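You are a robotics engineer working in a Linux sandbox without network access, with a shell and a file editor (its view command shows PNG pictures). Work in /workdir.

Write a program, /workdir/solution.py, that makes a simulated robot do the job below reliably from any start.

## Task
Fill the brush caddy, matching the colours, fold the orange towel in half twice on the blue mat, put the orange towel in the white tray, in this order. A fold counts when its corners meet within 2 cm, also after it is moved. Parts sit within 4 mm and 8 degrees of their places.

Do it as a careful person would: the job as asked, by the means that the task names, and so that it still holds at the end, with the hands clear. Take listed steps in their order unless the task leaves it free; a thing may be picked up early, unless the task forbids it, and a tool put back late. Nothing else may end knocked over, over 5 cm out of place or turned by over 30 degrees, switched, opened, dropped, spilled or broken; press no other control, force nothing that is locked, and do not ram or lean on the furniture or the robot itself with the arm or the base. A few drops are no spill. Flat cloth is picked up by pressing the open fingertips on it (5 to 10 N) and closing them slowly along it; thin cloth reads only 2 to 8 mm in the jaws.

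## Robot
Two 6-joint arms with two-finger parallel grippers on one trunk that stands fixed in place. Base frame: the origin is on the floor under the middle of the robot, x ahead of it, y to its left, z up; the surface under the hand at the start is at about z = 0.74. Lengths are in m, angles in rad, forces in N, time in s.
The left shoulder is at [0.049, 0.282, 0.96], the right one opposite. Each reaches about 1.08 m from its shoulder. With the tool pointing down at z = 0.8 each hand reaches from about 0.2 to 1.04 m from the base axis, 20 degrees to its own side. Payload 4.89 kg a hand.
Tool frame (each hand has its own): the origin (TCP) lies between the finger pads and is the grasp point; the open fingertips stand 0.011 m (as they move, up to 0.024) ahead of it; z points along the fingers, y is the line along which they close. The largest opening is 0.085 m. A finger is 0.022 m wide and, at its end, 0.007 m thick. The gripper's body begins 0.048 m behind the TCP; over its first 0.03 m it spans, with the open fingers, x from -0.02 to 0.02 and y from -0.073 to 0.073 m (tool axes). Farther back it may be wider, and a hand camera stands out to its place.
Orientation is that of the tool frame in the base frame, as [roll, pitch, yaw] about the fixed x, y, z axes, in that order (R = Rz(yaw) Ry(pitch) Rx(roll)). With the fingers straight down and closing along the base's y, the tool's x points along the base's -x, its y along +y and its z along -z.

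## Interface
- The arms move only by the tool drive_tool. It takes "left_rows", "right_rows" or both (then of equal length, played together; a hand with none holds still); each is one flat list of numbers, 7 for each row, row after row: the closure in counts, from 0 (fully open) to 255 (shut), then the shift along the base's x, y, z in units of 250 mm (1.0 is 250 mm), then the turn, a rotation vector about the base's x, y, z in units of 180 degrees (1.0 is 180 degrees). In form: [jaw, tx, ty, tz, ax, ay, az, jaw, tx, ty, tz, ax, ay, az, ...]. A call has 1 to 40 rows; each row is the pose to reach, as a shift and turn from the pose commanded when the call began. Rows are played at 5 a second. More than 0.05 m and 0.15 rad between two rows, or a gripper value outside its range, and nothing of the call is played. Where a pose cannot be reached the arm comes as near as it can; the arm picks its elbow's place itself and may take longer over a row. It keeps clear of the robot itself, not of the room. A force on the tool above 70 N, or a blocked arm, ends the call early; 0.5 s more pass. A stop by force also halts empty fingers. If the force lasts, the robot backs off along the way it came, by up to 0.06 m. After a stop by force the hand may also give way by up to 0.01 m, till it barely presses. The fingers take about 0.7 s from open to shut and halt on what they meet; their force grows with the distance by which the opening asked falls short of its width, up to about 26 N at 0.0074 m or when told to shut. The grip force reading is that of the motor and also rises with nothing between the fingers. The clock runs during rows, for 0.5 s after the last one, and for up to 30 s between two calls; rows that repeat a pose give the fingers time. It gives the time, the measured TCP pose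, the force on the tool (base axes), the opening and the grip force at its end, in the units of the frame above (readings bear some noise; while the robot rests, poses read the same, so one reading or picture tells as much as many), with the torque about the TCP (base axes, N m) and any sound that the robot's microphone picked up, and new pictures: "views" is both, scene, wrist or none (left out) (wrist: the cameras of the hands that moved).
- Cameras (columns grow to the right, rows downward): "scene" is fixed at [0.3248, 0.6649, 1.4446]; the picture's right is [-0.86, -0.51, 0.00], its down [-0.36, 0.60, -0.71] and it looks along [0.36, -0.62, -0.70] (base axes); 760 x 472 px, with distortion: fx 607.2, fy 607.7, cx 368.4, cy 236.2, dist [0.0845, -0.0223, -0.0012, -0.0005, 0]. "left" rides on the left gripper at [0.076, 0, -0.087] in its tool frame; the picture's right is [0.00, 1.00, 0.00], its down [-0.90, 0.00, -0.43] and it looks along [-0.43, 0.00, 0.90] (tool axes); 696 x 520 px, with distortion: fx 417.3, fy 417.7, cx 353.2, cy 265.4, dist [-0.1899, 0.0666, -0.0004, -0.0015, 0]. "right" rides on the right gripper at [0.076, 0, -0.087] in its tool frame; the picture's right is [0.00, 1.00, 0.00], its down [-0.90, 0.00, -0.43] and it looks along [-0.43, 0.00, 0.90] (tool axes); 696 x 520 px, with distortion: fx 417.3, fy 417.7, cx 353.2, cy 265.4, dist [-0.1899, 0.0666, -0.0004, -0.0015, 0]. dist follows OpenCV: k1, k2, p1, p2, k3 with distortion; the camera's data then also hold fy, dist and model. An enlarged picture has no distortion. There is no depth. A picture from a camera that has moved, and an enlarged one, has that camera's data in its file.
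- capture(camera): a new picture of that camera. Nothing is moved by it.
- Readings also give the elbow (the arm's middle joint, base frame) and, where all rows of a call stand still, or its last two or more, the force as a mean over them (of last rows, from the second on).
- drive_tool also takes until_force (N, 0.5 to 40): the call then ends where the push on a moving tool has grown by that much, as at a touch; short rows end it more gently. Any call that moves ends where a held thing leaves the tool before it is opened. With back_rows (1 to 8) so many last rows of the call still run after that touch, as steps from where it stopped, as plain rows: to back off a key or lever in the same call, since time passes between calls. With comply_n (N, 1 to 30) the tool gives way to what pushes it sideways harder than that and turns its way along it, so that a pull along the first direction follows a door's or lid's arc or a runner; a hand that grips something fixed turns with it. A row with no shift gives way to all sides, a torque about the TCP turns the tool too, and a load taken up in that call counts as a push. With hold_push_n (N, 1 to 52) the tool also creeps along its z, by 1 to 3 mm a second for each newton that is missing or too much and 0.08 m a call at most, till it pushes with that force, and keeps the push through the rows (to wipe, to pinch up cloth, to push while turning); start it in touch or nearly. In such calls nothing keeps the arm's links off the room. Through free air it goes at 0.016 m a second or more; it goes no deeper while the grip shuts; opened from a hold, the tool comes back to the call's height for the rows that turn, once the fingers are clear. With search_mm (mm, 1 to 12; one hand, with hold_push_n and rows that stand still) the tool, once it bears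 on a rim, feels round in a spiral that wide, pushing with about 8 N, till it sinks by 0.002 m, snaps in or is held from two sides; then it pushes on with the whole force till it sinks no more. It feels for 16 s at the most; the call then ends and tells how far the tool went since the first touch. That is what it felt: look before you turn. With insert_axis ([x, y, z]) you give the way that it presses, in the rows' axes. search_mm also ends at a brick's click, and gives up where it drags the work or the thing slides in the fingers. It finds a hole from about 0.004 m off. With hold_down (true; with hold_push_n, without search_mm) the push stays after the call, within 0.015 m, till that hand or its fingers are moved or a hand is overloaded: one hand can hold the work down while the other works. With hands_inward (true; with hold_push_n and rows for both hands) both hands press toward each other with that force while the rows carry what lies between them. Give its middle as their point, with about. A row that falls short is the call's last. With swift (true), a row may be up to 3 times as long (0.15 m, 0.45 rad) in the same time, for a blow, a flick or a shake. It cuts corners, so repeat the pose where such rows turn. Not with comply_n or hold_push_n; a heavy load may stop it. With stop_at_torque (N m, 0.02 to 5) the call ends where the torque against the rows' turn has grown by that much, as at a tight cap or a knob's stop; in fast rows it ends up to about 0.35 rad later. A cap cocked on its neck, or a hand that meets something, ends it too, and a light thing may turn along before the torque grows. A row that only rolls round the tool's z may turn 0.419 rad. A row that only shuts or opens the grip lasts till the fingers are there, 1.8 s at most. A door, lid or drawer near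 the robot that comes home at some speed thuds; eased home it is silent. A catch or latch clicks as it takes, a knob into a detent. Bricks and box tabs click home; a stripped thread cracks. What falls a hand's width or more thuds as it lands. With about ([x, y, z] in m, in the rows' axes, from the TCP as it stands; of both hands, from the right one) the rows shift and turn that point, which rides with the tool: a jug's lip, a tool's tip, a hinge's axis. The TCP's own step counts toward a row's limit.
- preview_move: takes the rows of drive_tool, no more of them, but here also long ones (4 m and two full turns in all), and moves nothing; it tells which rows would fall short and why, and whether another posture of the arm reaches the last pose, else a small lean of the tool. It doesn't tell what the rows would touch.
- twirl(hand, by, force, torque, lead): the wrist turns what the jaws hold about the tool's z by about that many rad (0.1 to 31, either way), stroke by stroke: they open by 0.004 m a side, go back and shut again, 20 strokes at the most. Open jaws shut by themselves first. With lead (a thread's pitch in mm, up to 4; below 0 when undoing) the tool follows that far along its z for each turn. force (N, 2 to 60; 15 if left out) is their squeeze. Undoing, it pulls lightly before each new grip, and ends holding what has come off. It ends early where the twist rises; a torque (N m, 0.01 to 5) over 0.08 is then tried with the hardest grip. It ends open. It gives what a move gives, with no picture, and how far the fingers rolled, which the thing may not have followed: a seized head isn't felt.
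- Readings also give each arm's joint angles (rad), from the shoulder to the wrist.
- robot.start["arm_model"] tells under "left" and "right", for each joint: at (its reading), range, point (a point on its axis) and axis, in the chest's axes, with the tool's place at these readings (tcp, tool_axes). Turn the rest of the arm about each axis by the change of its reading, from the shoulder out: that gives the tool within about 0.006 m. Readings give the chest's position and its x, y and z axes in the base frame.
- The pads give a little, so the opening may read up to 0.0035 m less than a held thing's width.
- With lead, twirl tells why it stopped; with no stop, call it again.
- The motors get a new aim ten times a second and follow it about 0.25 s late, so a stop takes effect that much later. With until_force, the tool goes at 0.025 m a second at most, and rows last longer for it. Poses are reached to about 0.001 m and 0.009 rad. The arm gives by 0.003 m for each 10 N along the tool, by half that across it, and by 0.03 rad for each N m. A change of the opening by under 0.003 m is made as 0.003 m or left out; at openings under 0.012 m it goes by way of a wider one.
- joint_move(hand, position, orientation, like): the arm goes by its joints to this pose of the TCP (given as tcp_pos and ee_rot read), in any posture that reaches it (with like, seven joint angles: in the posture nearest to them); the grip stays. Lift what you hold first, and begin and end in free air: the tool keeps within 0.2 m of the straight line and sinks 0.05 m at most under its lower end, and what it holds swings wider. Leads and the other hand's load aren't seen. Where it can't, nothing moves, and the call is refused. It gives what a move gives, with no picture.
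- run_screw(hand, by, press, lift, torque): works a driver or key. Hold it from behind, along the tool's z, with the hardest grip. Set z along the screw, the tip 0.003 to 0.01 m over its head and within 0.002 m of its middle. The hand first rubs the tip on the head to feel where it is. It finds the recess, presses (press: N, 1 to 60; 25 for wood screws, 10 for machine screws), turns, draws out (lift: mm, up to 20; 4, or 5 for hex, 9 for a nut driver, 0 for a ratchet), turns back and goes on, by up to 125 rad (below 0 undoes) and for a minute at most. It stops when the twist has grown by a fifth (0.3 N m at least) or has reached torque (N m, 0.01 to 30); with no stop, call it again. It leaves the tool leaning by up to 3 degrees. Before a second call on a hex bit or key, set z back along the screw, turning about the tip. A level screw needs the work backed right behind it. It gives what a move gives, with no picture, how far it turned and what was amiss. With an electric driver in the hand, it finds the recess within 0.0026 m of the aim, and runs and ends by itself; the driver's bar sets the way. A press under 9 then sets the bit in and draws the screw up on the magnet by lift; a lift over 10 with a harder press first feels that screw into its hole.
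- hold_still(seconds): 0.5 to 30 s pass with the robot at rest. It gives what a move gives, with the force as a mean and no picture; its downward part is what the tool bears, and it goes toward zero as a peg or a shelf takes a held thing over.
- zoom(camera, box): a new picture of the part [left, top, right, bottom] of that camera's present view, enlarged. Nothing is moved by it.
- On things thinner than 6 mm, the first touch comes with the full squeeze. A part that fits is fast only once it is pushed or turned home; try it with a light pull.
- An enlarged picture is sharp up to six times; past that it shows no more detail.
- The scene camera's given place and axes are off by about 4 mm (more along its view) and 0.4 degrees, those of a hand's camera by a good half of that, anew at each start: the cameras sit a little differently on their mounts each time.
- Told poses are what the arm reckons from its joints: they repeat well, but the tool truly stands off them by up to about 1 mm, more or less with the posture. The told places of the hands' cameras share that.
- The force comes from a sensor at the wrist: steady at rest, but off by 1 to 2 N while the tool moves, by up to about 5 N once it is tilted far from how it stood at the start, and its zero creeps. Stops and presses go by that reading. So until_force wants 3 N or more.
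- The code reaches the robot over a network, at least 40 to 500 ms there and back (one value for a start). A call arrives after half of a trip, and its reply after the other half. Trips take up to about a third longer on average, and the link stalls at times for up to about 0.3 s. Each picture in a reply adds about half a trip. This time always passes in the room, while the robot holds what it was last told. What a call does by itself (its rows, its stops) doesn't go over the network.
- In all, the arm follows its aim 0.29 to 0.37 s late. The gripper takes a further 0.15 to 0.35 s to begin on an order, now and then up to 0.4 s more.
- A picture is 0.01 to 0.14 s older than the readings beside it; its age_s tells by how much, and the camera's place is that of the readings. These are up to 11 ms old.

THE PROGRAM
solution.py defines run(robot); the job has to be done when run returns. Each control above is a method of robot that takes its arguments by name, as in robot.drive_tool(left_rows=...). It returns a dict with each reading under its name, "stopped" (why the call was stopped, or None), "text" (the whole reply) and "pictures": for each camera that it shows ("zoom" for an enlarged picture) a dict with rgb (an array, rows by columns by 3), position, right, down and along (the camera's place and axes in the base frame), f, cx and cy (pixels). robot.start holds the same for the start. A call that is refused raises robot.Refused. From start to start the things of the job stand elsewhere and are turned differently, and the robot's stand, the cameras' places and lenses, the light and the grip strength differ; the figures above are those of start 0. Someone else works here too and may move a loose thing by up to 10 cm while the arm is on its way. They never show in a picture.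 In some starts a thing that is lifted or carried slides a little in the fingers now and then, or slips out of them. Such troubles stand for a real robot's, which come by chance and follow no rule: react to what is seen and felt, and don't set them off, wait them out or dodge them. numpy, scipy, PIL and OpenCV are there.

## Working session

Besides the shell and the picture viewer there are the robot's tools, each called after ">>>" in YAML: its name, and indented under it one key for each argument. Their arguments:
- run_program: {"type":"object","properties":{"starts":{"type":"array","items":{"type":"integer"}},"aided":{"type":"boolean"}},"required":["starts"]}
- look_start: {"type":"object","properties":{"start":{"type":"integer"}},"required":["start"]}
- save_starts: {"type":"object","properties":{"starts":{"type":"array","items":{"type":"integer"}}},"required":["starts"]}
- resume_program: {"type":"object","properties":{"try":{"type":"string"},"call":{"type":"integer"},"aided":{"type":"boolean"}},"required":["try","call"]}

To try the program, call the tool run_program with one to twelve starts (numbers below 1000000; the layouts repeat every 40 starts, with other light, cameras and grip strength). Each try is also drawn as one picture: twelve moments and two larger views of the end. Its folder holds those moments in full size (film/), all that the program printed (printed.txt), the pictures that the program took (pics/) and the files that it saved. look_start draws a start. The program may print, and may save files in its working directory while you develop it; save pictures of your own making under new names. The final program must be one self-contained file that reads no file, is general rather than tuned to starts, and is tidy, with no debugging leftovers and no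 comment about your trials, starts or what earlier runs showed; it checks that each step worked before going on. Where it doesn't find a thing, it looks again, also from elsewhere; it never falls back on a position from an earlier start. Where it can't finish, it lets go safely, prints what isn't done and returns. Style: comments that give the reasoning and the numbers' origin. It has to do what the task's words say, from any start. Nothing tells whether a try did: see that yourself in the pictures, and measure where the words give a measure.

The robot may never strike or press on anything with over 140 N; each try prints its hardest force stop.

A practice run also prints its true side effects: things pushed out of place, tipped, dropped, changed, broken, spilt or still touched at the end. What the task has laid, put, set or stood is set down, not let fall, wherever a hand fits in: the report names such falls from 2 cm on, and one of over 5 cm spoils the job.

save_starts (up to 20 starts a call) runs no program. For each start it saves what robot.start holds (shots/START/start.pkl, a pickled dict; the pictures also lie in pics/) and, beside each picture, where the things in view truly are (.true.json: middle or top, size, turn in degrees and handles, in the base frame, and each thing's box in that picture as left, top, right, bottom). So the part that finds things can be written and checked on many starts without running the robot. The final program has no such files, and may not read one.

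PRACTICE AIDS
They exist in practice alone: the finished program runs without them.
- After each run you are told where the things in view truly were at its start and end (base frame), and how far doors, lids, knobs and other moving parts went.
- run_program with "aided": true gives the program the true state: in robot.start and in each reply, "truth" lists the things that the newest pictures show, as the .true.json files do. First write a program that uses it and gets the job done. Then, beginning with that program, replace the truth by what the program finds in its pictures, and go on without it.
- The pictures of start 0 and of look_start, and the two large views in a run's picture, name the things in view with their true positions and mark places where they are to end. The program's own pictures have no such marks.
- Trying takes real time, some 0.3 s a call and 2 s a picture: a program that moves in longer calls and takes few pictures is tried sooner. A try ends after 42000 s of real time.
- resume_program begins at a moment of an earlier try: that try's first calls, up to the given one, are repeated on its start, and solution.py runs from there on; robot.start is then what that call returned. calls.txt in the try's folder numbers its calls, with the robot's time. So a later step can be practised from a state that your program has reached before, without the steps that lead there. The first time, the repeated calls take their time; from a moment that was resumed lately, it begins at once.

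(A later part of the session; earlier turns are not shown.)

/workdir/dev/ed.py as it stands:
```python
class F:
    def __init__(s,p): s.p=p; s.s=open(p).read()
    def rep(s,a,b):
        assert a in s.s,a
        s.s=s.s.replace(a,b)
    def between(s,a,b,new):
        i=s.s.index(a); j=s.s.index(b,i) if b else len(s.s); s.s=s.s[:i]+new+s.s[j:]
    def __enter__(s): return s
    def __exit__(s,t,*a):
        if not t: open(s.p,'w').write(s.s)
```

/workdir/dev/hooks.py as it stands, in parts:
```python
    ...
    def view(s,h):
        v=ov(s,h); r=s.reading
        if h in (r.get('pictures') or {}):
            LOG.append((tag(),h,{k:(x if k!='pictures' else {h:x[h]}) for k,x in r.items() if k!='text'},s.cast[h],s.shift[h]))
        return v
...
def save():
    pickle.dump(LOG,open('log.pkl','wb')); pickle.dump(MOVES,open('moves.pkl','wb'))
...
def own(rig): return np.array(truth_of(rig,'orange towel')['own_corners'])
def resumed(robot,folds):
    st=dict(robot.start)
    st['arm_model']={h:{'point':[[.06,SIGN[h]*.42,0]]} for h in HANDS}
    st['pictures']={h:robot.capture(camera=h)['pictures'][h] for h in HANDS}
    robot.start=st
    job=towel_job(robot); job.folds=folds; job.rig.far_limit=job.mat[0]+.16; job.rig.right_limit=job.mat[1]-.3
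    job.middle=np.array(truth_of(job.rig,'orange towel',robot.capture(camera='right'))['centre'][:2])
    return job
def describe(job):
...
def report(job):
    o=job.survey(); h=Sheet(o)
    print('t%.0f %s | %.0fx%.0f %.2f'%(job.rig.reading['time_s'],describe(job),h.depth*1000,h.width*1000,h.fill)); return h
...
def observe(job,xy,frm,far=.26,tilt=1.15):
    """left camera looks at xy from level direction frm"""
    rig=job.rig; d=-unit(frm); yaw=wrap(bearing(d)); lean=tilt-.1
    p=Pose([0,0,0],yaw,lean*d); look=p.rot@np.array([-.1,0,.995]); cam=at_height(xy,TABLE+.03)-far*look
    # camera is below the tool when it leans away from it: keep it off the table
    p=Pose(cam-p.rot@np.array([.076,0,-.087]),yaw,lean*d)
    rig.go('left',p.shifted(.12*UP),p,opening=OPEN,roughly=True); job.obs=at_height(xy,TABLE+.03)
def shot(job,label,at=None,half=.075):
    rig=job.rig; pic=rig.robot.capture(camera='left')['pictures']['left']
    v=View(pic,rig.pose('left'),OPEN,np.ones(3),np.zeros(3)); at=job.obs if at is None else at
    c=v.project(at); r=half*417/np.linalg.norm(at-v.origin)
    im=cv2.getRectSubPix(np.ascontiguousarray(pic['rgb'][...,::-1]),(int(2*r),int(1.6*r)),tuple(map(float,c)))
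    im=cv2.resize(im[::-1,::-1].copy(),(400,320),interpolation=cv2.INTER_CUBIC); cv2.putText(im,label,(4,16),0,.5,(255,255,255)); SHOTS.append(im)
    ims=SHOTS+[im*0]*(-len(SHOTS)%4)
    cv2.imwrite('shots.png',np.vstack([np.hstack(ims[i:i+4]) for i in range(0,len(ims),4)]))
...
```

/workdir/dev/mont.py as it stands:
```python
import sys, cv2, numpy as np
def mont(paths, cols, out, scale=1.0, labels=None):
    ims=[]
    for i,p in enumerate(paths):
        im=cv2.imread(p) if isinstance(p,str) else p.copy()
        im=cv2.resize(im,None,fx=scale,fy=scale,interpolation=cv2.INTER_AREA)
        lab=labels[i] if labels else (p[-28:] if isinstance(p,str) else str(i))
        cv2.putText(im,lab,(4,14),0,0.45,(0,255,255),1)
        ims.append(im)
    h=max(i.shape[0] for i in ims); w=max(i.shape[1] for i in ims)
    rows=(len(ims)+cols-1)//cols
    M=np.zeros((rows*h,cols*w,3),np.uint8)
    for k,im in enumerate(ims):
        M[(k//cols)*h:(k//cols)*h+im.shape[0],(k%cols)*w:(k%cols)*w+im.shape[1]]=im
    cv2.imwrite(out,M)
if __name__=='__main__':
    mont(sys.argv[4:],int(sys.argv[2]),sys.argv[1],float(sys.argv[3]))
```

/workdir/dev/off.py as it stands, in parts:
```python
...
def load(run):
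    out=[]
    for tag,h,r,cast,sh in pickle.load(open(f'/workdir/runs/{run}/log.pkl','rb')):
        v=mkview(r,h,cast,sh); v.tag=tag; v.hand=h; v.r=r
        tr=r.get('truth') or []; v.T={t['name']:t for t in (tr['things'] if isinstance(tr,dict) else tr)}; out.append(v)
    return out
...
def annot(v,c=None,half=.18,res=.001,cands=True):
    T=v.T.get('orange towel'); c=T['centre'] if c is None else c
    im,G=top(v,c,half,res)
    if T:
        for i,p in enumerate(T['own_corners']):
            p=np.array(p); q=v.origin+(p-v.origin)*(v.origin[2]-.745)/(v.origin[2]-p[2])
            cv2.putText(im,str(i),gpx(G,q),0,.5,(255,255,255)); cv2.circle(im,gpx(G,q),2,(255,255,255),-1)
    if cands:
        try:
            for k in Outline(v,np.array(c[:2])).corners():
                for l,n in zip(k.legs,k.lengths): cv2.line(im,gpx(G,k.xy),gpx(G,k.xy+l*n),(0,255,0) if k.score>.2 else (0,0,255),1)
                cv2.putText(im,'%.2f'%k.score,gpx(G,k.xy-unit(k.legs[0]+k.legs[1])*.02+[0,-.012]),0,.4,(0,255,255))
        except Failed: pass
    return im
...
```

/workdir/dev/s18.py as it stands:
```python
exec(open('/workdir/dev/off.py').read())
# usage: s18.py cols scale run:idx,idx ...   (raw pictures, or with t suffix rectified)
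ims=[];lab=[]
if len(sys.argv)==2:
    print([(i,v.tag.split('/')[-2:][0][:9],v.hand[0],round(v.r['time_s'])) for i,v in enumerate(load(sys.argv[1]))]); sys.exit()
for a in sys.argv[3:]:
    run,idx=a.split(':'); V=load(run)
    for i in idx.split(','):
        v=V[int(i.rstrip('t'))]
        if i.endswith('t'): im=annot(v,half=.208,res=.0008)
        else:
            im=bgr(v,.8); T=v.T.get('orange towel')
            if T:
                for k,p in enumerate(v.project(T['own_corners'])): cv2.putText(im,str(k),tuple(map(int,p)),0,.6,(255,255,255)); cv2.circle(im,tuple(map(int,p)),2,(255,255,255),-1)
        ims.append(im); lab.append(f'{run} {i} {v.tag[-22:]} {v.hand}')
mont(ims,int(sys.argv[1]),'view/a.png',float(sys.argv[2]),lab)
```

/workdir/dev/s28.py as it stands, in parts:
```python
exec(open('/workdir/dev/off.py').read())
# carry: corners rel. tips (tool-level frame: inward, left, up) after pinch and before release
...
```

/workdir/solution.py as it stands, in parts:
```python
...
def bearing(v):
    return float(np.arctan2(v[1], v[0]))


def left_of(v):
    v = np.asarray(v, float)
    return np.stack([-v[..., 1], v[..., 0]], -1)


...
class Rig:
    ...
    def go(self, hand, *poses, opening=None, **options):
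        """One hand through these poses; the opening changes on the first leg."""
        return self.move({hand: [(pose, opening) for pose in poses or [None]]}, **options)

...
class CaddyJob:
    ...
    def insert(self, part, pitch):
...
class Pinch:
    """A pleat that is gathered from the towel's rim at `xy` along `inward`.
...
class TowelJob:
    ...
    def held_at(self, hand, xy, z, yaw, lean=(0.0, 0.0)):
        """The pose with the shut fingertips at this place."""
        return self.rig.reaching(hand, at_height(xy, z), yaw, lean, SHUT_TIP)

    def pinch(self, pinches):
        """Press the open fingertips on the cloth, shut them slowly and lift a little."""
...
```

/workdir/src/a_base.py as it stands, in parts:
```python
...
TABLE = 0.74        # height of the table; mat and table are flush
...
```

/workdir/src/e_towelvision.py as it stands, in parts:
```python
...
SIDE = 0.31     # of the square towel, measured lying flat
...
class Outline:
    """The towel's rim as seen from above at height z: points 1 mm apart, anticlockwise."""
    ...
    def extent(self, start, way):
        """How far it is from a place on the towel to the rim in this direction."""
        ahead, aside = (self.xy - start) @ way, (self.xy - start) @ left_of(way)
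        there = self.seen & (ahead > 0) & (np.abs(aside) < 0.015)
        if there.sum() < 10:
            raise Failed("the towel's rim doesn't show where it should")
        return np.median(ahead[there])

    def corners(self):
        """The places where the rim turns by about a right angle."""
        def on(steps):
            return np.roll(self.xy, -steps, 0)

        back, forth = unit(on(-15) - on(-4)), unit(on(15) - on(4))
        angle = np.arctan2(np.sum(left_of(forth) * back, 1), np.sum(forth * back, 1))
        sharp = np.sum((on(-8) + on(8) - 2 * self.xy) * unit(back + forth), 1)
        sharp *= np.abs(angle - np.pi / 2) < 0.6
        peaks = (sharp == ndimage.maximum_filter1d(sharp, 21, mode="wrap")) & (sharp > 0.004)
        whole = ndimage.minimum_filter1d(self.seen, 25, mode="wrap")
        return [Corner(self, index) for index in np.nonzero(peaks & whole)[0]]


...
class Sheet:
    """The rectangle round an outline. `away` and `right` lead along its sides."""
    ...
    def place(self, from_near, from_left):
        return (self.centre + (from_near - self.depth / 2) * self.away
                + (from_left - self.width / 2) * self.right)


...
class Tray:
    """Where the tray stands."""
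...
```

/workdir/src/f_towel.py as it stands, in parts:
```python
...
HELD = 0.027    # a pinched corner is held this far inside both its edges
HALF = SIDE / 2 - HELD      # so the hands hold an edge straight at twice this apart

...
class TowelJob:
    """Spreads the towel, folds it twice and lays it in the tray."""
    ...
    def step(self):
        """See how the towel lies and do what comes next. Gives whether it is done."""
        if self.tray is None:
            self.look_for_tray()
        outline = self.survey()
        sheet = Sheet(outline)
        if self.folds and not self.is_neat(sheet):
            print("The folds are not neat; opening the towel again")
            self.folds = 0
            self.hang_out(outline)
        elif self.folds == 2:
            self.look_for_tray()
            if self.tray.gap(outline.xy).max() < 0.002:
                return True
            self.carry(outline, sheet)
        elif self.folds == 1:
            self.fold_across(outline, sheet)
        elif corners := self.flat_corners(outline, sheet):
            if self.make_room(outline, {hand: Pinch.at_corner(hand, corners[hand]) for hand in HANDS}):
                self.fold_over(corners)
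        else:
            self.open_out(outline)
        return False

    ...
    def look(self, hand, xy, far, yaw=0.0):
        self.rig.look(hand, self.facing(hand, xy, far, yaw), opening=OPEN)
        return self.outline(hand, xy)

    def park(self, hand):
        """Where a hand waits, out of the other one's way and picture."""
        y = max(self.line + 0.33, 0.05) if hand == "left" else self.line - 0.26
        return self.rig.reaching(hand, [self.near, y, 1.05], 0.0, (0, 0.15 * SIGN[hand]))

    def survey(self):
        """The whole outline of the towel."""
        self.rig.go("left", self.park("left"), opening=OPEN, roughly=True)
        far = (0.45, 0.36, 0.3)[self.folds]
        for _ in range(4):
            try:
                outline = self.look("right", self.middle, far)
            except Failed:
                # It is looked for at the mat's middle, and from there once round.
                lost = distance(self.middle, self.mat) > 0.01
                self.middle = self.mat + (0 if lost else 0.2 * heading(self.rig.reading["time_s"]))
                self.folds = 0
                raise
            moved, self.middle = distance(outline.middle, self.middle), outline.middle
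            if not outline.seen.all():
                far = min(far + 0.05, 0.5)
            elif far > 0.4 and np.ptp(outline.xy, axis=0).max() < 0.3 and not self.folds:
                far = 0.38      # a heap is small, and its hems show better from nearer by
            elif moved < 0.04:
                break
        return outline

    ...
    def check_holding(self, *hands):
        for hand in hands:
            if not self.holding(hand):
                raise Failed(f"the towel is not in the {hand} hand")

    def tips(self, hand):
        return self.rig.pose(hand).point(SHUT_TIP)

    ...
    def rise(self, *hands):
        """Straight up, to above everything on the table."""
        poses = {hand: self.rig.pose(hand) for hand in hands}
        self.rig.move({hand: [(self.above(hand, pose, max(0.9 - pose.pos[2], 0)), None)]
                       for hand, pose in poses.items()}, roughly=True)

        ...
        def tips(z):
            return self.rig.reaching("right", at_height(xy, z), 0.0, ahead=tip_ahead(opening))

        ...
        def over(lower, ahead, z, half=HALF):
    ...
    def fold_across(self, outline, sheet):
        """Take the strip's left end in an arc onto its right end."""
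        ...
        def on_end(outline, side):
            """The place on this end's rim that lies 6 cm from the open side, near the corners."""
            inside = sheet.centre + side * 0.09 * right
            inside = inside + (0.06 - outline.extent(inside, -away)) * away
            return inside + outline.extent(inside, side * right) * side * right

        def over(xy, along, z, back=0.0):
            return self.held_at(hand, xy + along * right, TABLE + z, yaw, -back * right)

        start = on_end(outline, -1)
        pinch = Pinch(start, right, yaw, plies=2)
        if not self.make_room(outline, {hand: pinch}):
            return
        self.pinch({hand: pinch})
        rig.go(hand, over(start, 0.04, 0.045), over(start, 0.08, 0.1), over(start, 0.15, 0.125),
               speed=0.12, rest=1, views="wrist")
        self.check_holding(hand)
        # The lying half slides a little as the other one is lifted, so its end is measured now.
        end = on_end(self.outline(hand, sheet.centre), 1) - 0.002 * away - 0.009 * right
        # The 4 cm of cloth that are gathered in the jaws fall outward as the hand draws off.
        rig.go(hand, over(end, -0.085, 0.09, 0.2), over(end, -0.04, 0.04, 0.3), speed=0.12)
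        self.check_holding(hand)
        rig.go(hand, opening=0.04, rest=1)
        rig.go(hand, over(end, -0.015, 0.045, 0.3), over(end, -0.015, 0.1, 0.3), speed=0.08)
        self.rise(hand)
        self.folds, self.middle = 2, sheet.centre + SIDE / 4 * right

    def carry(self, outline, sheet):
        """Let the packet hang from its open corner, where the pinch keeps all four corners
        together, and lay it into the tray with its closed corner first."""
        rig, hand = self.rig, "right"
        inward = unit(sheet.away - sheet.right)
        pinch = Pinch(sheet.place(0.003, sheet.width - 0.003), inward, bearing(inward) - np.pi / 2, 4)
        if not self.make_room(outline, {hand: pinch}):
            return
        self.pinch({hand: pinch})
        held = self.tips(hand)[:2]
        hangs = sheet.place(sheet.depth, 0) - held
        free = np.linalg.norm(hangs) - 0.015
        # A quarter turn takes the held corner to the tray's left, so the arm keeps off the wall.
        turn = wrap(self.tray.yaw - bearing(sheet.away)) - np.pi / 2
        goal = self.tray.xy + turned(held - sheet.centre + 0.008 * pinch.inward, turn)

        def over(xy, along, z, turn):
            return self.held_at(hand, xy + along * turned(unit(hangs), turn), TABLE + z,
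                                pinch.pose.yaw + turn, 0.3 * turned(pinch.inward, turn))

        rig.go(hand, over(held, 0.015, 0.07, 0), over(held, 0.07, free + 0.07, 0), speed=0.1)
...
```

View /workdir/view/a.png

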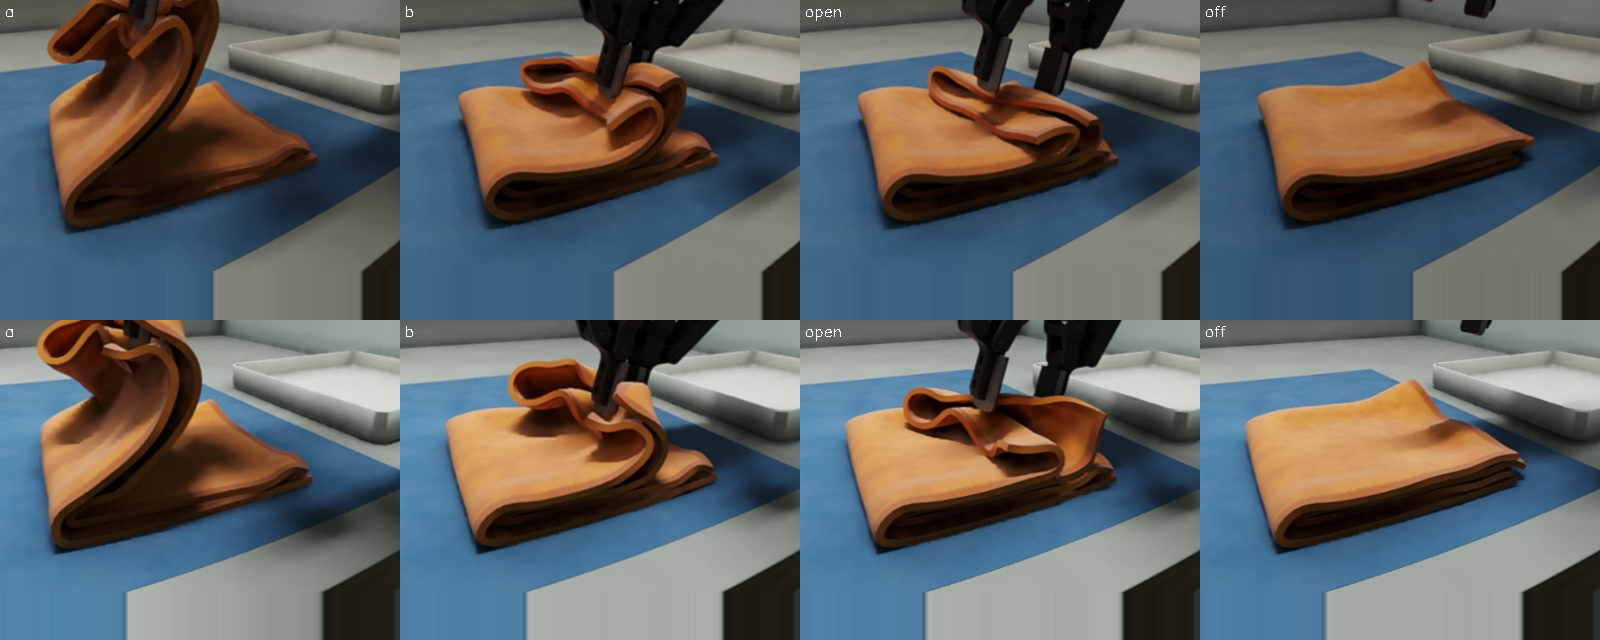

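```bash
cd /workdir && cat > dev/s29.py <<'EOF'
exec(open('/workdir/dev/off.py').read())
R=[]
for pat in sys.argv[1:]:
  for run in sorted(glob.glob('runs/'+pat+'*')):
    V=load(run[5:]); k=[i for i,v in enumerate(V) if 'fold_across' in v.tag]
    if not k: continue
    j=k[-1]+1
    while j+1<len(V) and 'survey' in V[j+1].tag and V[j+1].r['time_s']-V[j].r['time_s']<5: j+=1
    v=V[j]; T=v.T['orange towel']; oc=np.array(T['own_corners'])[:,:2]
    o=Outline(v,np.array(T['centre'][:2]),TABLE+.015); s=Sheet(o)
    rel=lambda p:np.array([(p-oc[3])@s.away,-(p-oc[3])@s.right])*1000
    q=np.stack([(o.xy-oc[3])@s.away,-(o.xy-oc[3])@s.right],1)*1000
    cre=[np.median(q[(abs(q[:,0]-a)<8)&(q[:,1]>80),1]) for a in (15,60,120)]
    end=[np.median(q[(abs(q[:,0]-a)<8)&(q[:,1]<80),1]) for a in (15,60,120)]
    print(run[5:].replace('start',''),'0',rel(oc[0]).round(),'1',rel(oc[1]).round(),'crease',np.round(cre,1),'end',np.round(end,1),'cam',rel(v.origin[:2]).round())
    if abs(rel(oc[0])[1])<30: R.append([rel(oc[0])[1],*cre])
R=np.array(R); 
for c in (1,2,3):
    p=np.polyfit(R[:,c],R[:,0],1); print(p,np.std(R[:,0]),np.std(R[:,0]-np.polyval(p,R[:,c])))
A=np.c_[R[:,1:],np.ones(len(R))]; c=np.linalg.lstsq(A,R[:,0],rcond=None)[0]; print(c,np.std(R[:,0]-A@c))
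EOF
python3 dev/s29.py 045 046
```

```text
045_0 0 [-2.  0.] 1 [ -0. -11.] crease [151.7 149.9 148.8] end [-14.6 -17.4 -12.1] cam [78. 69.]
045_1 0 [-4. 10.] 1 [-1. -2.] crease [159.1 157.9 156. ] end [-3.8 -3.9  0.2] cam [79. 70.]
045_2 0 [-0.  3.] 1 [ -3. -10.] crease [153.7 152.3 152.2] end [-11.6 -10.9  -3.8] cam [76. 68.]
045_21 0 [10.  8.] 1 [ 3. -8.] crease [157.8 155.  154. ] end [-7.3 -4.1 -5. ] cam [82. 67.]
045_22 0 [-0.  3.] 1 [  0. -10.] crease [153.2 151.8 151.6] end [-11.8 -12.2  -4.4] cam [80. 71.]
045_6 0 [1. 4.] 1 [-1. -9.] crease [154.2 152.4 149.9] end [-12.9 -12.6  -8.2] cam [82. 67.]
045_8 0 [-6. 11.] 1 [-4. -3.] crease [158.3 157.3 157.1] end [-5.1 -5.6  1.7] cam [78. 69.]
045_9 0 [-0.  4.] 1 [-2. -7.] crease [153.6 152.4 151.5] end [-10.2  -9.7  -4.4] cam [79. 70.]
046_43 0 [3. 5.] 1 [-4. -1.] crease [154.6 154.1 154.1] end [-3.4 -3.1  0. ] cam [81. 65.]
046_44 0 [-2. 18.] 1 [1. 7.] crease [162.1 161.7 159.4] end [3.1 2.8 3.7] cam [81. 77.]
046_45 0 [-6. 15.] 1 [-6.  3.] crease [159.2 158.6 156.6] end [ 0.2 -1.4  2.2] cam [74. 73.]
046_47 0 [-6.  9.] 1 [-2. -6.] crease [155.7 153.9 152.7] end [-7.3 -7.2 -2.3] cam [78. 68.]
046_50 0 [0. 7.] 1 [  1. -12.] crease [152.9 149.5 147.1] end [-13.2 -14.7 -11.9] cam [82. 68.]
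046_51 0 [ 3. 10.] 1 [-3. -1.] crease [156.6 156.3 155.4] end [-5.9 -3.9 -1.5] cam [76. 69.]
046_52 0 [3. 6.] 1 [-2. -7.] crease [154.9 153.  152. ] end [-10.   -8.1  -3. ] cam [83. 69.]
046_53 0 [-7.  5.] 1 [-1. -8.] crease [152.6 152.  152.9] end [-11.4 -10.1  -6.2] cam [80. 70.]
046_54 0 [2. 9.] 1 [ 0. -5.] crease [156.7 155.7 154.6] end [-6.9 -6.6 -1. ] cam [78. 69.]
046_55 0 [8. 6.] 1 [-0. -7.] crease [155.1 154.1 153. ] end [-9.6 -8.2 -3.4] cam [81. 66.]
046_56 0 [-1. 84.] 1 [  1. -12.] crease [150.7 147.7 144.7] end [-14.2  -0.   -1.8] cam [79. 65.]
046_58 0 [ 2. -1.] 1 [  0. -14.] crease [148.4 144.9 144.2] end [-17.  -19.4 -14.8] cam [78. 65.]
[   1.3714 -206.0367] 4.552453395367941 1.6858803585873479
[   1.1295 -166.8381] 4.552453395367941 1.9155056396784516
[   1.0777 -157.7577] 4.552453395367941 2.518366760514102
[   0.9095    0.9462   -0.6067 -187.1799] 1.634894063379963
```

```bash
cd /workdir && python3 - <<'EOF'
import sys; sys.path.insert(0,'dev')
from ed import F
with F('src/e_towelvision.py') as f:
    f.rep('''    def corners(self):''','''    def raised(self, xy, z):
        """Where a place of the outline truly is, if the cloth there lies at height z."""
        camera = self.view.origin
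        return xy + (camera[:2] - xy) * (z - self.z) / (camera[2] - self.z)

    def corners(self):''')
with F('src/f_towel.py') as f:
    f.between("        # The lying half slides a little as the other one is lifted","    def carry(self",'''        # The lying half slides a little as the other one is lifted, so its end is measured now.
        end = on_end(self.outline(hand, sheet.centre), 1) + 0.001 * away
        along = -0.07
        rig.go(hand, over(end, along - 0.045, 0.09, 0.3), over(end, along, 0.04, LEAN), speed=0.12)
        # How much cloth the pinch has taken differs, so the hand stops short and then draws the
        # crease to its place. That rolls half as far as the hand goes.
        for _ in range(3):
            self.check_holding(hand)
            short = 2 * (self.lower_half(end - 0.035 * away, right) - CREASE)
            along += np.clip(short, 0, 0.035)
            if short > 0.002:
                rig.go(hand, over(end, along, 0.04, LEAN), speed=0.04, rest=1)
            if short < 0.008:
                break
        rig.go("left", self.park("left"), roughly=True)
        # The cloth that is gathered in the jaws falls outward as the hand draws off.
        rig.go(hand, opening=0.05, rest=1)
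        rig.go(hand, over(end, along + 0.035, 0.05, LEAN), over(end, along + 0.035, 0.1, LEAN), speed=0.08)
        self.rise(hand)
        self.folds, self.middle = 2, sheet.centre + SIDE / 4 * right

    def lower_half(self, end, right):
        """How far it is from the strip's end near this place to the crease, seen by the left hand."""
        outline = self.look("left", end - 0.12 * right, 0.28)
        inside = end - 0.1 * right
        crease, end = (outline.raised(inside + way * outline.extent(inside, way), TABLE + z)
                       for way, z in ((-right, 0.016), (right, 0.01)))
        return (end - crease) @ right

''')
    f.rep("HALF = SIDE / 2 - HELD ","LEAN = 0.5\nCREASE = 0.158\nHALF = SIDE / 2 - HELD ")
EOF
cat > dev/x6.py <<'EOF'
_lh=TowelJob.lower_half
def lh(s,end,right):
    r=_lh(s,end,right); oc=own(s.rig)[:,:2]
    print('half %.1f (tip %.0f)'%(r*1e3,1e3*(oc[3]-s.tips('right')[:2])@right),end=' '); return r
TowelJob.lower_half=lh
def run(robot):
    job=resumed(robot,1); rig=job.rig
    job.tray=Tray(job.mat+[-.04,-.35],0)
    try:
        outline=job.survey(); sheet=Sheet(outline); print(describe(job))
        job.fold_across(outline,sheet); outline=job.survey(); print(describe(job))
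        job.carry(outline,Sheet(outline)); job.survey(); print(describe(job))
    finally: save()
EOF
cat src/*.py dev/hooks.py dev/x6.py > solution.py
```

```text
(no output)
```

>>> resume_program:
  try: "046_start44"
  call: 137
  aided: true

```text
start 44: the program ran to its end; ended at 376 s after 34 calls; force stops 0; side effects: none; picture: runs/049_start44/film.png
truly, at the start (base frame, m): brush caddy middle [0.892, 0.18, 0.758], turned -20.0 degrees; red dauber brush middle [0.756, 0.215, 0.784], turned -160.0 degrees; green dauber brush middle [0.618, 0.156, 0.784], turned -6.0 degrees; yellow dauber brush middle [0.723, 0.348, 0.784], turned -140.0 degrees; black dauber brush middle [0.544, 0.223, 0.784], turned 27.0 degrees; teal bottle middle [0.68, 0.15, 0.79], turned -64.0 degrees; purple bottle middle [0.555, 0.157, 0.79], turned -133.0 degrees; orange towel middle [0.819, -0.118, 0.76], its own corners [[0.731, -0.054, 0.743], [0.759, -0.169, 0.743], [0.885, -0.251, 0.743], [0.773, -0.044, 0.778]], 30% lying open; blue mat top [0.745, -0.08, 0.74], turned 90.0 degrees; tray top [0.705, -0.43, 0.744], turned -90.0 degrees; white tray middle [0.705, -0.43, 0.755], turned -90.0 degrees
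truly, at the end (base frame, m): brush caddy middle [0.892, 0.18, 0.758], turned -20.0 degrees; red dauber brush middle [0.829, 0.173, 0.792], turned -153.0 degrees; green dauber brush middle [0.883, 0.153, 0.792], turned 1.0 degrees; yellow dauber brush middle [0.934, 0.134, 0.792], turned -152.0 degrees; black dauber brush middle [0.901, 0.206, 0.792], turned 144.0 degrees; teal bottle middle [0.849, 0.226, 0.798], turned -108.0 degrees; purple bottle middle [0.955, 0.188, 0.798], turned -166.0 degrees; orange towel middle [0.698, -0.436, 0.756], its own corners [[0.645, -0.352, 0.767], [0.628, -0.357, 0.759], [0.627, -0.355, 0.752], [0.632, -0.358, 0.747]], 27% lying open; blue mat top [0.745, -0.08, 0.74], turned 90.0 degrees; tray top [0.705, -0.43, 0.744], turned -90.0 degrees; white tray middle [0.705, -0.43, 0.755], turned -90.0 degrees
f1 (0,-11)(2,7)
half 160.5 (tip 71) f2 (-2,13)(2,-5)(0,-1)(-2,-7) max 20
f2 (-4,12)(1,-5)(-1,-6)(2,-1) max 18
```

>>> resume_program:
  try: "046_start53"
  call: 126
  aided: true

```text
start 53: the program ran to its end; ended at 364 s after 34 calls; force stops 0; side effects: none; picture: runs/050_start53/film.png
truly, at the start (base frame, m): brush caddy middle [0.706, 0.104, 0.758], turned -137.0 degrees; red dauber brush middle [0.399, 0.042, 0.784], turned 170.0 degrees; green dauber brush middle [0.421, 0.101, 0.784], turned -76.0 degrees; yellow dauber brush middle [0.485, 0.267, 0.784], turned 8.0 degrees; black dauber brush middle [0.372, 0.194, 0.784], turned -10.0 degrees; teal bottle middle [0.562, 0.123, 0.79], turned -93.0 degrees; purple bottle middle [0.503, 0.157, 0.79], turned -21.0 degrees; orange towel middle [0.668, -0.162, 0.76], its own corners [[0.609, -0.073, 0.744], [0.593, -0.186, 0.743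], [0.675, -0.294, 0.744], [0.639, -0.11, 0.785]], 30% lying open; blue mat top [0.595, -0.18, 0.74], turned 90.0 degrees; tray top [0.555, -0.53, 0.744], turned -90.0 degrees; white tray middle [0.555, -0.53, 0.755], turned -90.0 degrees
truly, at the end (base frame, m): brush caddy middle [0.706, 0.103, 0.758], turned -137.0 degrees; red dauber brush middle [0.728, 0.162, 0.792], turned -135.0 degrees; green dauber brush middle [0.687, 0.123, 0.792], turned -14.0 degrees; yellow dauber brush middle [0.646, 0.084, 0.792], turned 49.0 degrees; black dauber brush middle [0.726, 0.083, 0.792], turned -18.0 degrees; teal bottle middle [0.765, 0.121, 0.798], turned -62.0 degrees; purple bottle middle [0.685, 0.044, 0.798], turned 7.0 degrees; orange towel middle [0.555, -0.527, 0.756], its own corners [[0.488, -0.454, 0.769], [0.476, -0.456, 0.757], [0.477, -0.454, 0.751], [0.483, -0.454, 0.747]], 26% lying open; blue mat top [0.595, -0.18, 0.74], turned 90.0 degrees; tray top [0.555, -0.53, 0.744], turned -90.0 degrees; white tray middle [0.555, -0.53, 0.755], turned -90.0 degrees
f1 (3,-14)(1,4)
half 161.3 (tip 68) f2 (0,10)(1,-2)(0,-2)(0,-6) max 16
f2 (-1,7)(2,-5)(-1,-4)(-1,2) max 12
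```

```bash
cd /workdir && python3 dev/s18.py 049_start44; python3 dev/s18.py 2 .9 049_start44:2 050_start53:2
```

```text
[(0, 'survey', 'r', 316), (1, 'survey', 'r', 316), (2, 'fold_acro', 'r', 328), (3, 'lh', 'l', 333), (4, 'lower_hal', 'l', 333), (5, 'survey', 'r', 344), (6, 'survey', 'r', 344), (7, 'survey', 'r', 376), (8, 'survey', 'r', 376)]
```

View /workdir/view/a.png

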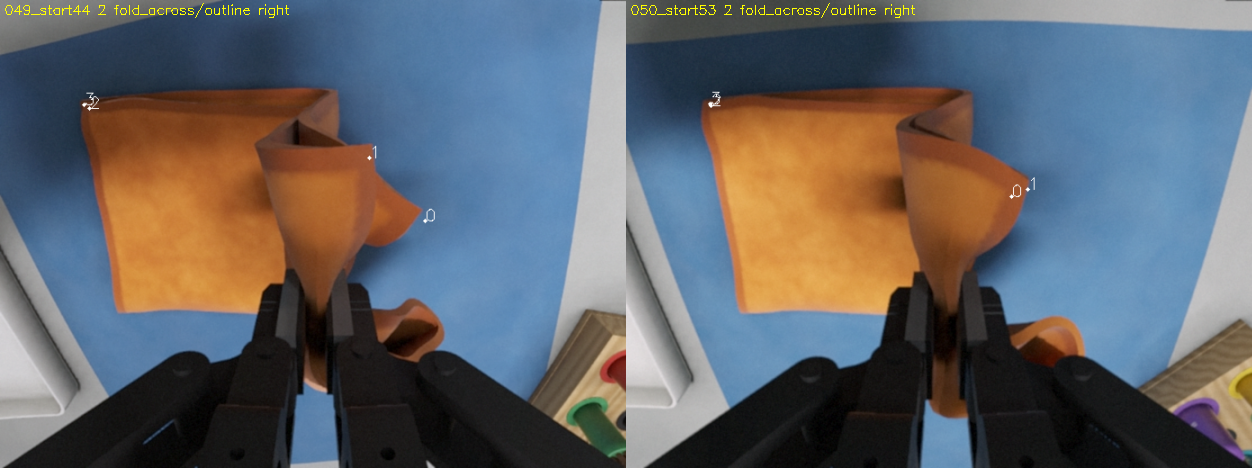

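```bash
cd /workdir && python3 dev/s18.py 2 .9 049_start44:4 050_start53:4; python3 dev/s29.py 049 050 | head -2
```

```text
049_44 0 [24. 99.] 1 [ 1. 69.] crease [162.5 162.3 159.5] end [ 4.4 73.2 42.3] cam [ 19. 121.]
050_53 0 [ 26. 100.] 1 [ 7. 76.] crease [162.2 159.4 158.3] end [ 1.6 48.  37.3] cam [ 23. 118.]Traceback (most recent call last):
  File "/workdir/dev/s29.py", line 19, in <module>
    p=np.polyfit(R[:,c],R[:,0],1); print(p,np.std(R[:,0]),np.std(R[:,0]-np.polyval(p,R[:,c])))
                 ~^^^^^
IndexError: too many indices for array: array is 1-dimensional, but 2 were indexed
```

View /workdir/view/a.png

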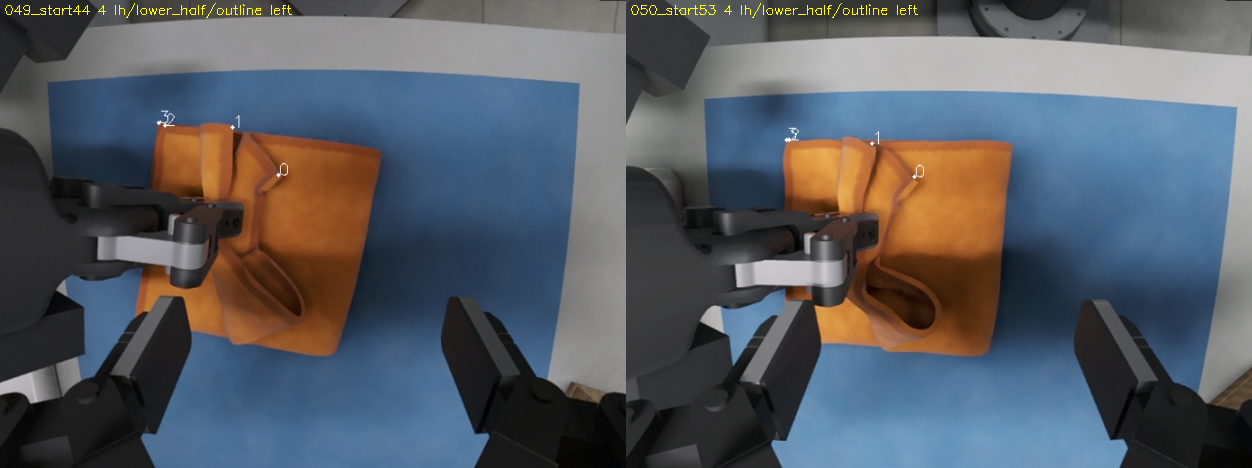

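```bash
cd /workdir && python3 - <<'EOF'
import sys; sys.path.insert(0,'dev')
from ed import F
with F('src/f_towel.py') as f:
    f.between("        for _ in range(3):\n            self.check_holding(hand)\n            short","        # The cloth that is gathered",'''        for _ in range(4):
            self.check_holding(hand)
            short = 2 * (self.lower_half(end - 0.035 * away, right) - CREASE)
            if short < 0.002 or along > -0.02:
                break
            along += min(short + 0.001, 0.025)
            rig.go(hand, over(end, along, 0.04, LEAN), speed=0.04, rest=1)
        rig.go("left", self.park("left"), roughly=True)
''')
    f.rep("CREASE = 0.158","CREASE = 0.1555")
with F('dev/x6.py') as f:
    f.rep("outline=job.survey(); print(describe(job))\n        job.carry","outline=job.survey(); print(describe(job)); crease(job,outline)\n        job.carry")
    f.rep("def run(robot):",'''def crease(job,o):
    o=Outline(o.view,o.middle,TABLE+.015); s=Sheet(o); oc=own(job.rig)[:,:2]
    q=np.stack([(o.xy-oc[3])@s.away,-(o.xy-oc[3])@s.right],1)*1000
    print('crease %.1f e %.0f'%(np.median(q[(abs(q[:,0]-25)<12)&(q[:,1]>80),1]),1e3*(oc[3]-oc[0])@s.right))
def run(robot):''')
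EOF
cat src/*.py dev/hooks.py dev/x6.py > solution.py
```

```text
(no output)
```

>>> resume_program:
  try: "046_start44"
  call: 137
  aided: true

```text
start 44: the program ran to its end; ended at 379 s after 35 calls; force stops 0; side effects: none; picture: runs/051_start44/film.png
truly, at the start (base frame, m): brush caddy middle [0.892, 0.18, 0.758], turned -20.0 degrees; red dauber brush middle [0.756, 0.215, 0.784], turned -160.0 degrees; green dauber brush middle [0.618, 0.156, 0.784], turned -6.0 degrees; yellow dauber brush middle [0.723, 0.348, 0.784], turned -140.0 degrees; black dauber brush middle [0.544, 0.223, 0.784], turned 27.0 degrees; teal bottle middle [0.68, 0.15, 0.79], turned -64.0 degrees; purple bottle middle [0.555, 0.157, 0.79], turned -133.0 degrees; orange towel middle [0.819, -0.118, 0.76], its own corners [[0.731, -0.054, 0.743], [0.759, -0.169, 0.743], [0.885, -0.251, 0.743], [0.773, -0.044, 0.778]], 30% lying open; blue mat top [0.745, -0.08, 0.74], turned 90.0 degrees; tray top [0.705, -0.43, 0.744], turned -90.0 degrees; white tray middle [0.705, -0.43, 0.755], turned -90.0 degrees
truly, at the end (base frame, m): brush caddy middle [0.892, 0.18, 0.758], turned -20.0 degrees; red dauber brush middle [0.829, 0.173, 0.792], turned -153.0 degrees; green dauber brush middle [0.883, 0.153, 0.792], turned 1.0 degrees; yellow dauber brush middle [0.934, 0.134, 0.792], turned -152.0 degrees; black dauber brush middle [0.901, 0.206, 0.792], turned 144.0 degrees; teal bottle middle [0.849, 0.226, 0.798], turned -108.0 degrees; purple bottle middle [0.955, 0.188, 0.798], turned -166.0 degrees; orange towel middle [0.704, -0.436, 0.756], its own corners [[0.647, -0.349, 0.769], [0.629, -0.356, 0.757], [0.635, -0.359, 0.752], [0.635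, -0.36, 0.747]], 27% lying open; blue mat top [0.745, -0.08, 0.74], turned 90.0 degrees; tray top [0.705, -0.43, 0.744], turned -90.0 degrees; white tray middle [0.705, -0.43, 0.755], turned -90.0 degrees
f1 (0,-11)(2,7)
half 165.3 (tip 69) half 155.5 (tip 50) f2 (-1,11)(0,-9)(1,2)(-1,-5) max 20
crease 156.4 e 16
f2 (-7,10)(0,-8)(3,-2)(4,-2) max 19
```

>>> resume_program:
  try: "046_start53"
  call: 126
  aided: true

```text
start 53: the program ran to its end; ended at 367 s after 37 calls; force stops 0; side effects: none; picture: runs/052_start53/film.png
truly, at the start (base frame, m): brush caddy middle [0.706, 0.104, 0.758], turned -137.0 degrees; red dauber brush middle [0.399, 0.042, 0.784], turned 170.0 degrees; green dauber brush middle [0.421, 0.101, 0.784], turned -76.0 degrees; yellow dauber brush middle [0.485, 0.267, 0.784], turned 8.0 degrees; black dauber brush middle [0.372, 0.194, 0.784], turned -10.0 degrees; teal bottle middle [0.562, 0.123, 0.79], turned -93.0 degrees; purple bottle middle [0.503, 0.157, 0.79], turned -21.0 degrees; orange towel middle [0.668, -0.162, 0.76], its own corners [[0.609, -0.073, 0.744], [0.593, -0.186, 0.743], [0.675, -0.294, 0.744], [0.639, -0.11, 0.785]], 30% lying open; blue mat top [0.595, -0.18, 0.74], turned 90.0 degrees; tray top [0.555, -0.53, 0.744], turned -90.0 degrees; white tray middle [0.555, -0.53, 0.755], turned -90.0 degrees
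truly, at the end (base frame, m): brush caddy middle [0.706, 0.103, 0.758], turned -137.0 degrees; red dauber brush middle [0.728, 0.162, 0.792], turned -135.0 degrees; green dauber brush middle [0.687, 0.123, 0.792], turned -14.0 degrees; yellow dauber brush middle [0.646, 0.084, 0.792], turned 49.0 degrees; black dauber brush middle [0.726, 0.083, 0.792], turned -18.0 degrees; teal bottle middle [0.765, 0.121, 0.798], turned -62.0 degrees; purple bottle middle [0.685, 0.044, 0.798], turned 7.0 degrees; orange towel middle [0.557, -0.531, 0.756], its own corners [[0.489, -0.451, 0.768], [0.475, -0.462, 0.754], [0.485, -0.459, 0.752], [0.483, -0.461, 0.747]], 27% lying open; blue mat top [0.595, -0.18, 0.74], turned 90.0 degrees; tray top [0.555, -0.53, 0.744], turned -90.0 degrees; white tray middle [0.555, -0.53, 0.755], turned -90.0 degrees
f1 (3,-14)(1,4)
half 162.4 (tip 68) half 157.5 (tip 54) half 155.3 (tip 49) f2 (-2,33)(4,-18)(0,-5)(-1,-9) max 51
crease 151.7 e 42
f2 (-7,6)(4,-8)(1,2)(3,0) max 18
```

>>> resume_program:
  try: "046_start58"
  call: 133
  aided: true

```text
start 58: the program ran to its end; ended at 443 s after 35 calls; force stops 0; side effects: none; picture: runs/053_start58/film.png
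truly, at the start (base frame, m): brush caddy middle [0.551, 0.066, 0.758], turned -11.0 degrees; red dauber brush middle [0.253, 0.104, 0.784], turned -151.0 degrees; green dauber brush middle [0.349, -0.036, 0.784], turned 87.0 degrees; yellow dauber brush middle [0.509, -0.052, 0.784], turned 176.0 degrees; black dauber brush middle [0.273, 0.017, 0.784], turned 76.0 degrees; teal bottle middle [0.288, -0.065, 0.79], turned 22.0 degrees; purple bottle middle [0.392, 0.109, 0.79], turned 157.0 degrees; orange towel middle [0.511, -0.35, 0.761], its own corners [[0.439, -0.264, 0.743], [0.442, -0.385, 0.743], [0.545, -0.486, 0.743], [0.47, -0.297, 0.789]], 27% lying open; blue mat top [0.445, -0.33, 0.74], turned 90.0 degrees; tray top [0.405, -0.68, 0.744], turned -90.0 degrees; white tray middle [0.405, -0.68, 0.755], turned -90.0 degrees
truly, at the end (base frame, m): brush caddy middle [0.551, 0.066, 0.758], turned -11.0 degrees; green dauber brush middle [0.546, 0.038, 0.792], turned 66.0 degrees; yellow dauber brush middle [0.602, 0.028, 0.792], turned -173.0 degrees; purple bottle middle [0.611, 0.084, 0.798], turned 146.0 degrees; orange towel middle [0.407, -0.677, 0.756], its own corners [[0.343, -0.604, 0.771], [0.324, -0.605, 0.75], [0.337, -0.601, 0.751], [0.341, -0.6, 0.747]], 27% lying open; blue mat top [0.445, -0.33, 0.74], turned 90.0 degrees; tray top [0.405, -0.68, 0.744], turned -90.0 degrees; white tray middle [0.405, -0.68, 0.755], turned -90.0 degrees
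f1 (-3,-11)(2,3)
half 164.4 (tip 68) half 153.1 (tip 52) f2 (1,10)(2,-12)(-2,2)(-3,-1) max 22
crease 153.6 e 11
f2 (1,7)(2,-12)(-2,1)(-3,5) max 19
```

```bash
cd /workdir && cat > dev/x7.py <<'EOF'
def run(robot):
    job=resumed(robot,1); rig=job.rig; hand='right'; self=job
    job.tray=Tray(job.mat+[-.04,-.35],0)
    try:
        outline=job.survey(); sheet=Sheet(outline); print(describe(job))
        right, away, yaw = sheet.right, sheet.away, bearing(sheet.away)
        def on_end(outline, side):
            inside = sheet.centre + side * 0.09 * right
            inside = inside + (0.06 - outline.extent(inside, -away)) * away
            return inside + outline.extent(inside, side * right) * side * right
        def over(xy, along, z, back=0.0):
            return self.held_at(hand, xy + along * right, TABLE + z, yaw, -back * right)
        start = on_end(outline, -1)
        self.pinch({hand: Pinch(start, right, yaw, plies=2)})
        rig.go(hand, over(start, 0.04, 0.045), over(start, 0.08, 0.1), over(start, 0.15, 0.125), speed=0.12, rest=1, views="wrist")
        end = on_end(self.outline(hand, sheet.centre), 1)
        rig.go(hand, over(end, -0.115, 0.09, 0.3), over(end, -0.07, 0.04, .5),over(end, -0.05, 0.04, .5),speed=.12)
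        observe(job,end-.05*right-.05*away,-away-.3*right,far=.2,tilt=1.15)
        def sh(l): shot(job,l,half=.085); print(l,describe(job))
        job.folds=2
        sh('b')
        rig.go(hand, opening=0.025, rest=1); sh('open25')
        rig.go(hand, opening=0.05, rest=1); sh('open50')
        rig.go(hand, over(end, -0.032, 0.045, 0.5), speed=0.08); sh('18')
        rig.go(hand, over(end, -0.015, 0.05, 0.5), speed=0.08); sh('35')
        rig.go(hand, over(end, -0.015, 0.1, 0.5), speed=0.08); sh('up')
        rig.go(hand, over(end, -0.09, 0.08, 0.2), over(end, -0.09, 0.028, 0.2),over(end, -0.03, 0.028, 0.2),opening=0., speed=0.08); sh('stroke')
        rig.go(hand, over(end, 0.015, 0.028, 0.2),over(end, 0.015, 0.08, 0.2), speed=0.08); sh('stroked')
        self.rise(hand); self.rise('left'); job.folds=2; job.middle=sheet.centre+SIDE/4*right; report(job)
    finally: save()
EOF
cat src/*.py dev/hooks.py dev/x7.py > solution.py
```

```text
(no output)
```

>>> resume_program:
  try: "046_start53"
  call: 126
  aided: true

```text
start 53: the program crashed; ended at 325 s after 22 calls; force stops 0; side effects: wj towel is still touched; picture: runs/054_start53/film.png
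truly, at the start (base frame, m): brush caddy middle [0.706, 0.104, 0.758], turned -137.0 degrees; red dauber brush middle [0.399, 0.042, 0.784], turned 170.0 degrees; green dauber brush middle [0.421, 0.101, 0.784], turned -76.0 degrees; yellow dauber brush middle [0.485, 0.267, 0.784], turned 8.0 degrees; black dauber brush middle [0.372, 0.194, 0.784], turned -10.0 degrees; teal bottle middle [0.562, 0.123, 0.79], turned -93.0 degrees; purple bottle middle [0.503, 0.157, 0.79], turned -21.0 degrees; orange towel middle [0.668, -0.162, 0.76], its own corners [[0.609, -0.073, 0.744], [0.593, -0.186, 0.743], [0.675, -0.294, 0.744], [0.639, -0.11, 0.785]], 30% lying open; blue mat top [0.595, -0.18, 0.74], turned 90.0 degrees; tray top [0.555, -0.53, 0.744], turned -90.0 degrees; white tray middle [0.555, -0.53, 0.755], turned -90.0 degrees
truly, at the end (base frame, m): brush caddy middle [0.706, 0.103, 0.758], turned -137.0 degrees; red dauber brush middle [0.728, 0.162, 0.792], turned -135.0 degrees; green dauber brush middle [0.687, 0.123, 0.792], turned -14.0 degrees; yellow dauber brush middle [0.646, 0.084, 0.792], turned 49.0 degrees; black dauber brush middle [0.726, 0.083, 0.792], turned -18.0 degrees; teal bottle middle [0.765, 0.121, 0.798], turned -62.0 degrees; purple bottle middle [0.685, 0.044, 0.798], turned 7.0 degrees; orange towel middle [0.495, -0.245, 0.754], its own corners [[0.418, -0.282, 0.787], [0.426, -0.325, 0.775], [0.422, -0.32, 0.749], [0.421, -0.323, 0.743]], 26% lying open; blue mat top [0.595, -0.18, 0.74], turned 90.0 degrees; tray top [0.555, -0.53, 0.744], turned -90.0 degrees; white tray middle [0.555, -0.53, 0.755], turned -90.0 degrees
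f1 (3,-14)(1,4)
b f2 (17,43)(3,23)(-10,-32)(-11,-36) max 84
open25 f2 (0,48)(-2,3)(1,-24)(0,-28) max 76
open50 f2 (-3,29)(3,-6)(1,-9)(0,-13) max 42
18 f2 (-4,31)(4,-13)(0,-8)(-1,-11) max 44
Traceback (most recent call last):
  File "solution.py", line 1960, in run
    rig.go(hand, over(end, -0.015, 0.05, 0.5), speed=0.08); sh('35')
    ~~~~~~^^^^^^^^^^^^^^^^^^^^^^^^^^^^^^^^^^^^^^^^^^^^^^^^
  File "solution.py", line 425, in go
    return self.move({hand: [(pose, opening) for pose in poses or [None]]}, **options)
           ~~~~~~~~~^^^^^^^^^^^^^^^^^^^^^^^^^^^^^^^^^^^^^^^^^^^^^^^^^^^^^^^^^^^^^^^^^^
  File "solution.py", line 1873, in move
    out=om(s,paths,*a,**k)
  File "solution.py", line 414, in move
    raise Failed(self.reading["stopped"] or "a hand didn't get where it was sent")
<run_path>.Failed: a hand didn't get where it was sent
```

View /workdir/runs/054_start53/shots.png

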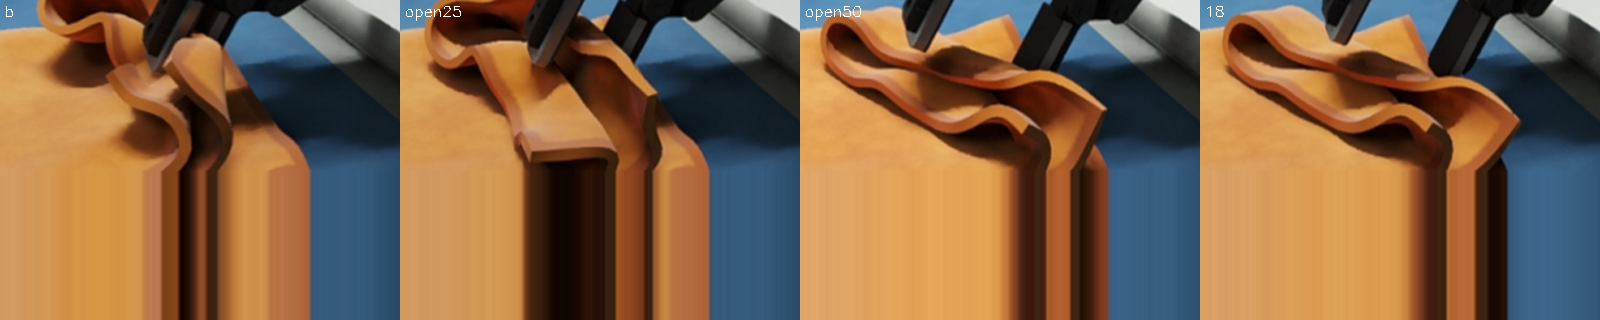

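```bash
cd /workdir && python3 - <<'EOF'
import sys; sys.path.insert(0,'dev')
from ed import F
with F('src/f_towel.py') as f:
    f.between("        # The cloth that is gathered","    def lower_half",'''        # The cloth that is gathered in the jaws falls outward as the hand draws off.
        rig.go(hand, opening=0.04, rest=1)
        rig.go(hand, over(end, along + 0.03, 0.042, LEAN), over(end, along + 0.03, 0.09, LEAN), speed=0.08)
        self.folds, self.middle = 2, sheet.centre + SIDE / 4 * right
        self.stroke(end - 0.035 * away, right)

    def stroke(self, end, way):
        """Brush over the packet to this end, so that no corner stays curled back."""
        def over(along, z):
            return self.held_at("right", end + along * way, TABLE + z, bearing(left_of(way)))

        self.rig.go("right", over(-0.1, 0.09), opening=0.001)
        self.rig.go("right", over(-0.1, 0.032), over(-0.08, 0.028), over(-0.005, 0.028), over(-0.005, 0.06), speed=0.06)
        self.rise("right")

''')
    f.rep("LEAN = 0.5","LEAN = 0.3")
    f.rep("along = -0.07","along = -0.06")
    f.rep("CREASE = 0.1555","CREASE = 0.1565")
with F('dev/x6.py') as f:
    f.rep("def run(robot):",'''_st=TowelJob.stroke
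def st(s,*a):
    print(describe(s),end=' -> '); return _st(s,*a)
TowelJob.stroke=st
def run(robot):''')
EOF
cat src/*.py dev/hooks.py dev/x6.py > solution.py
```

```text
(no output)
```

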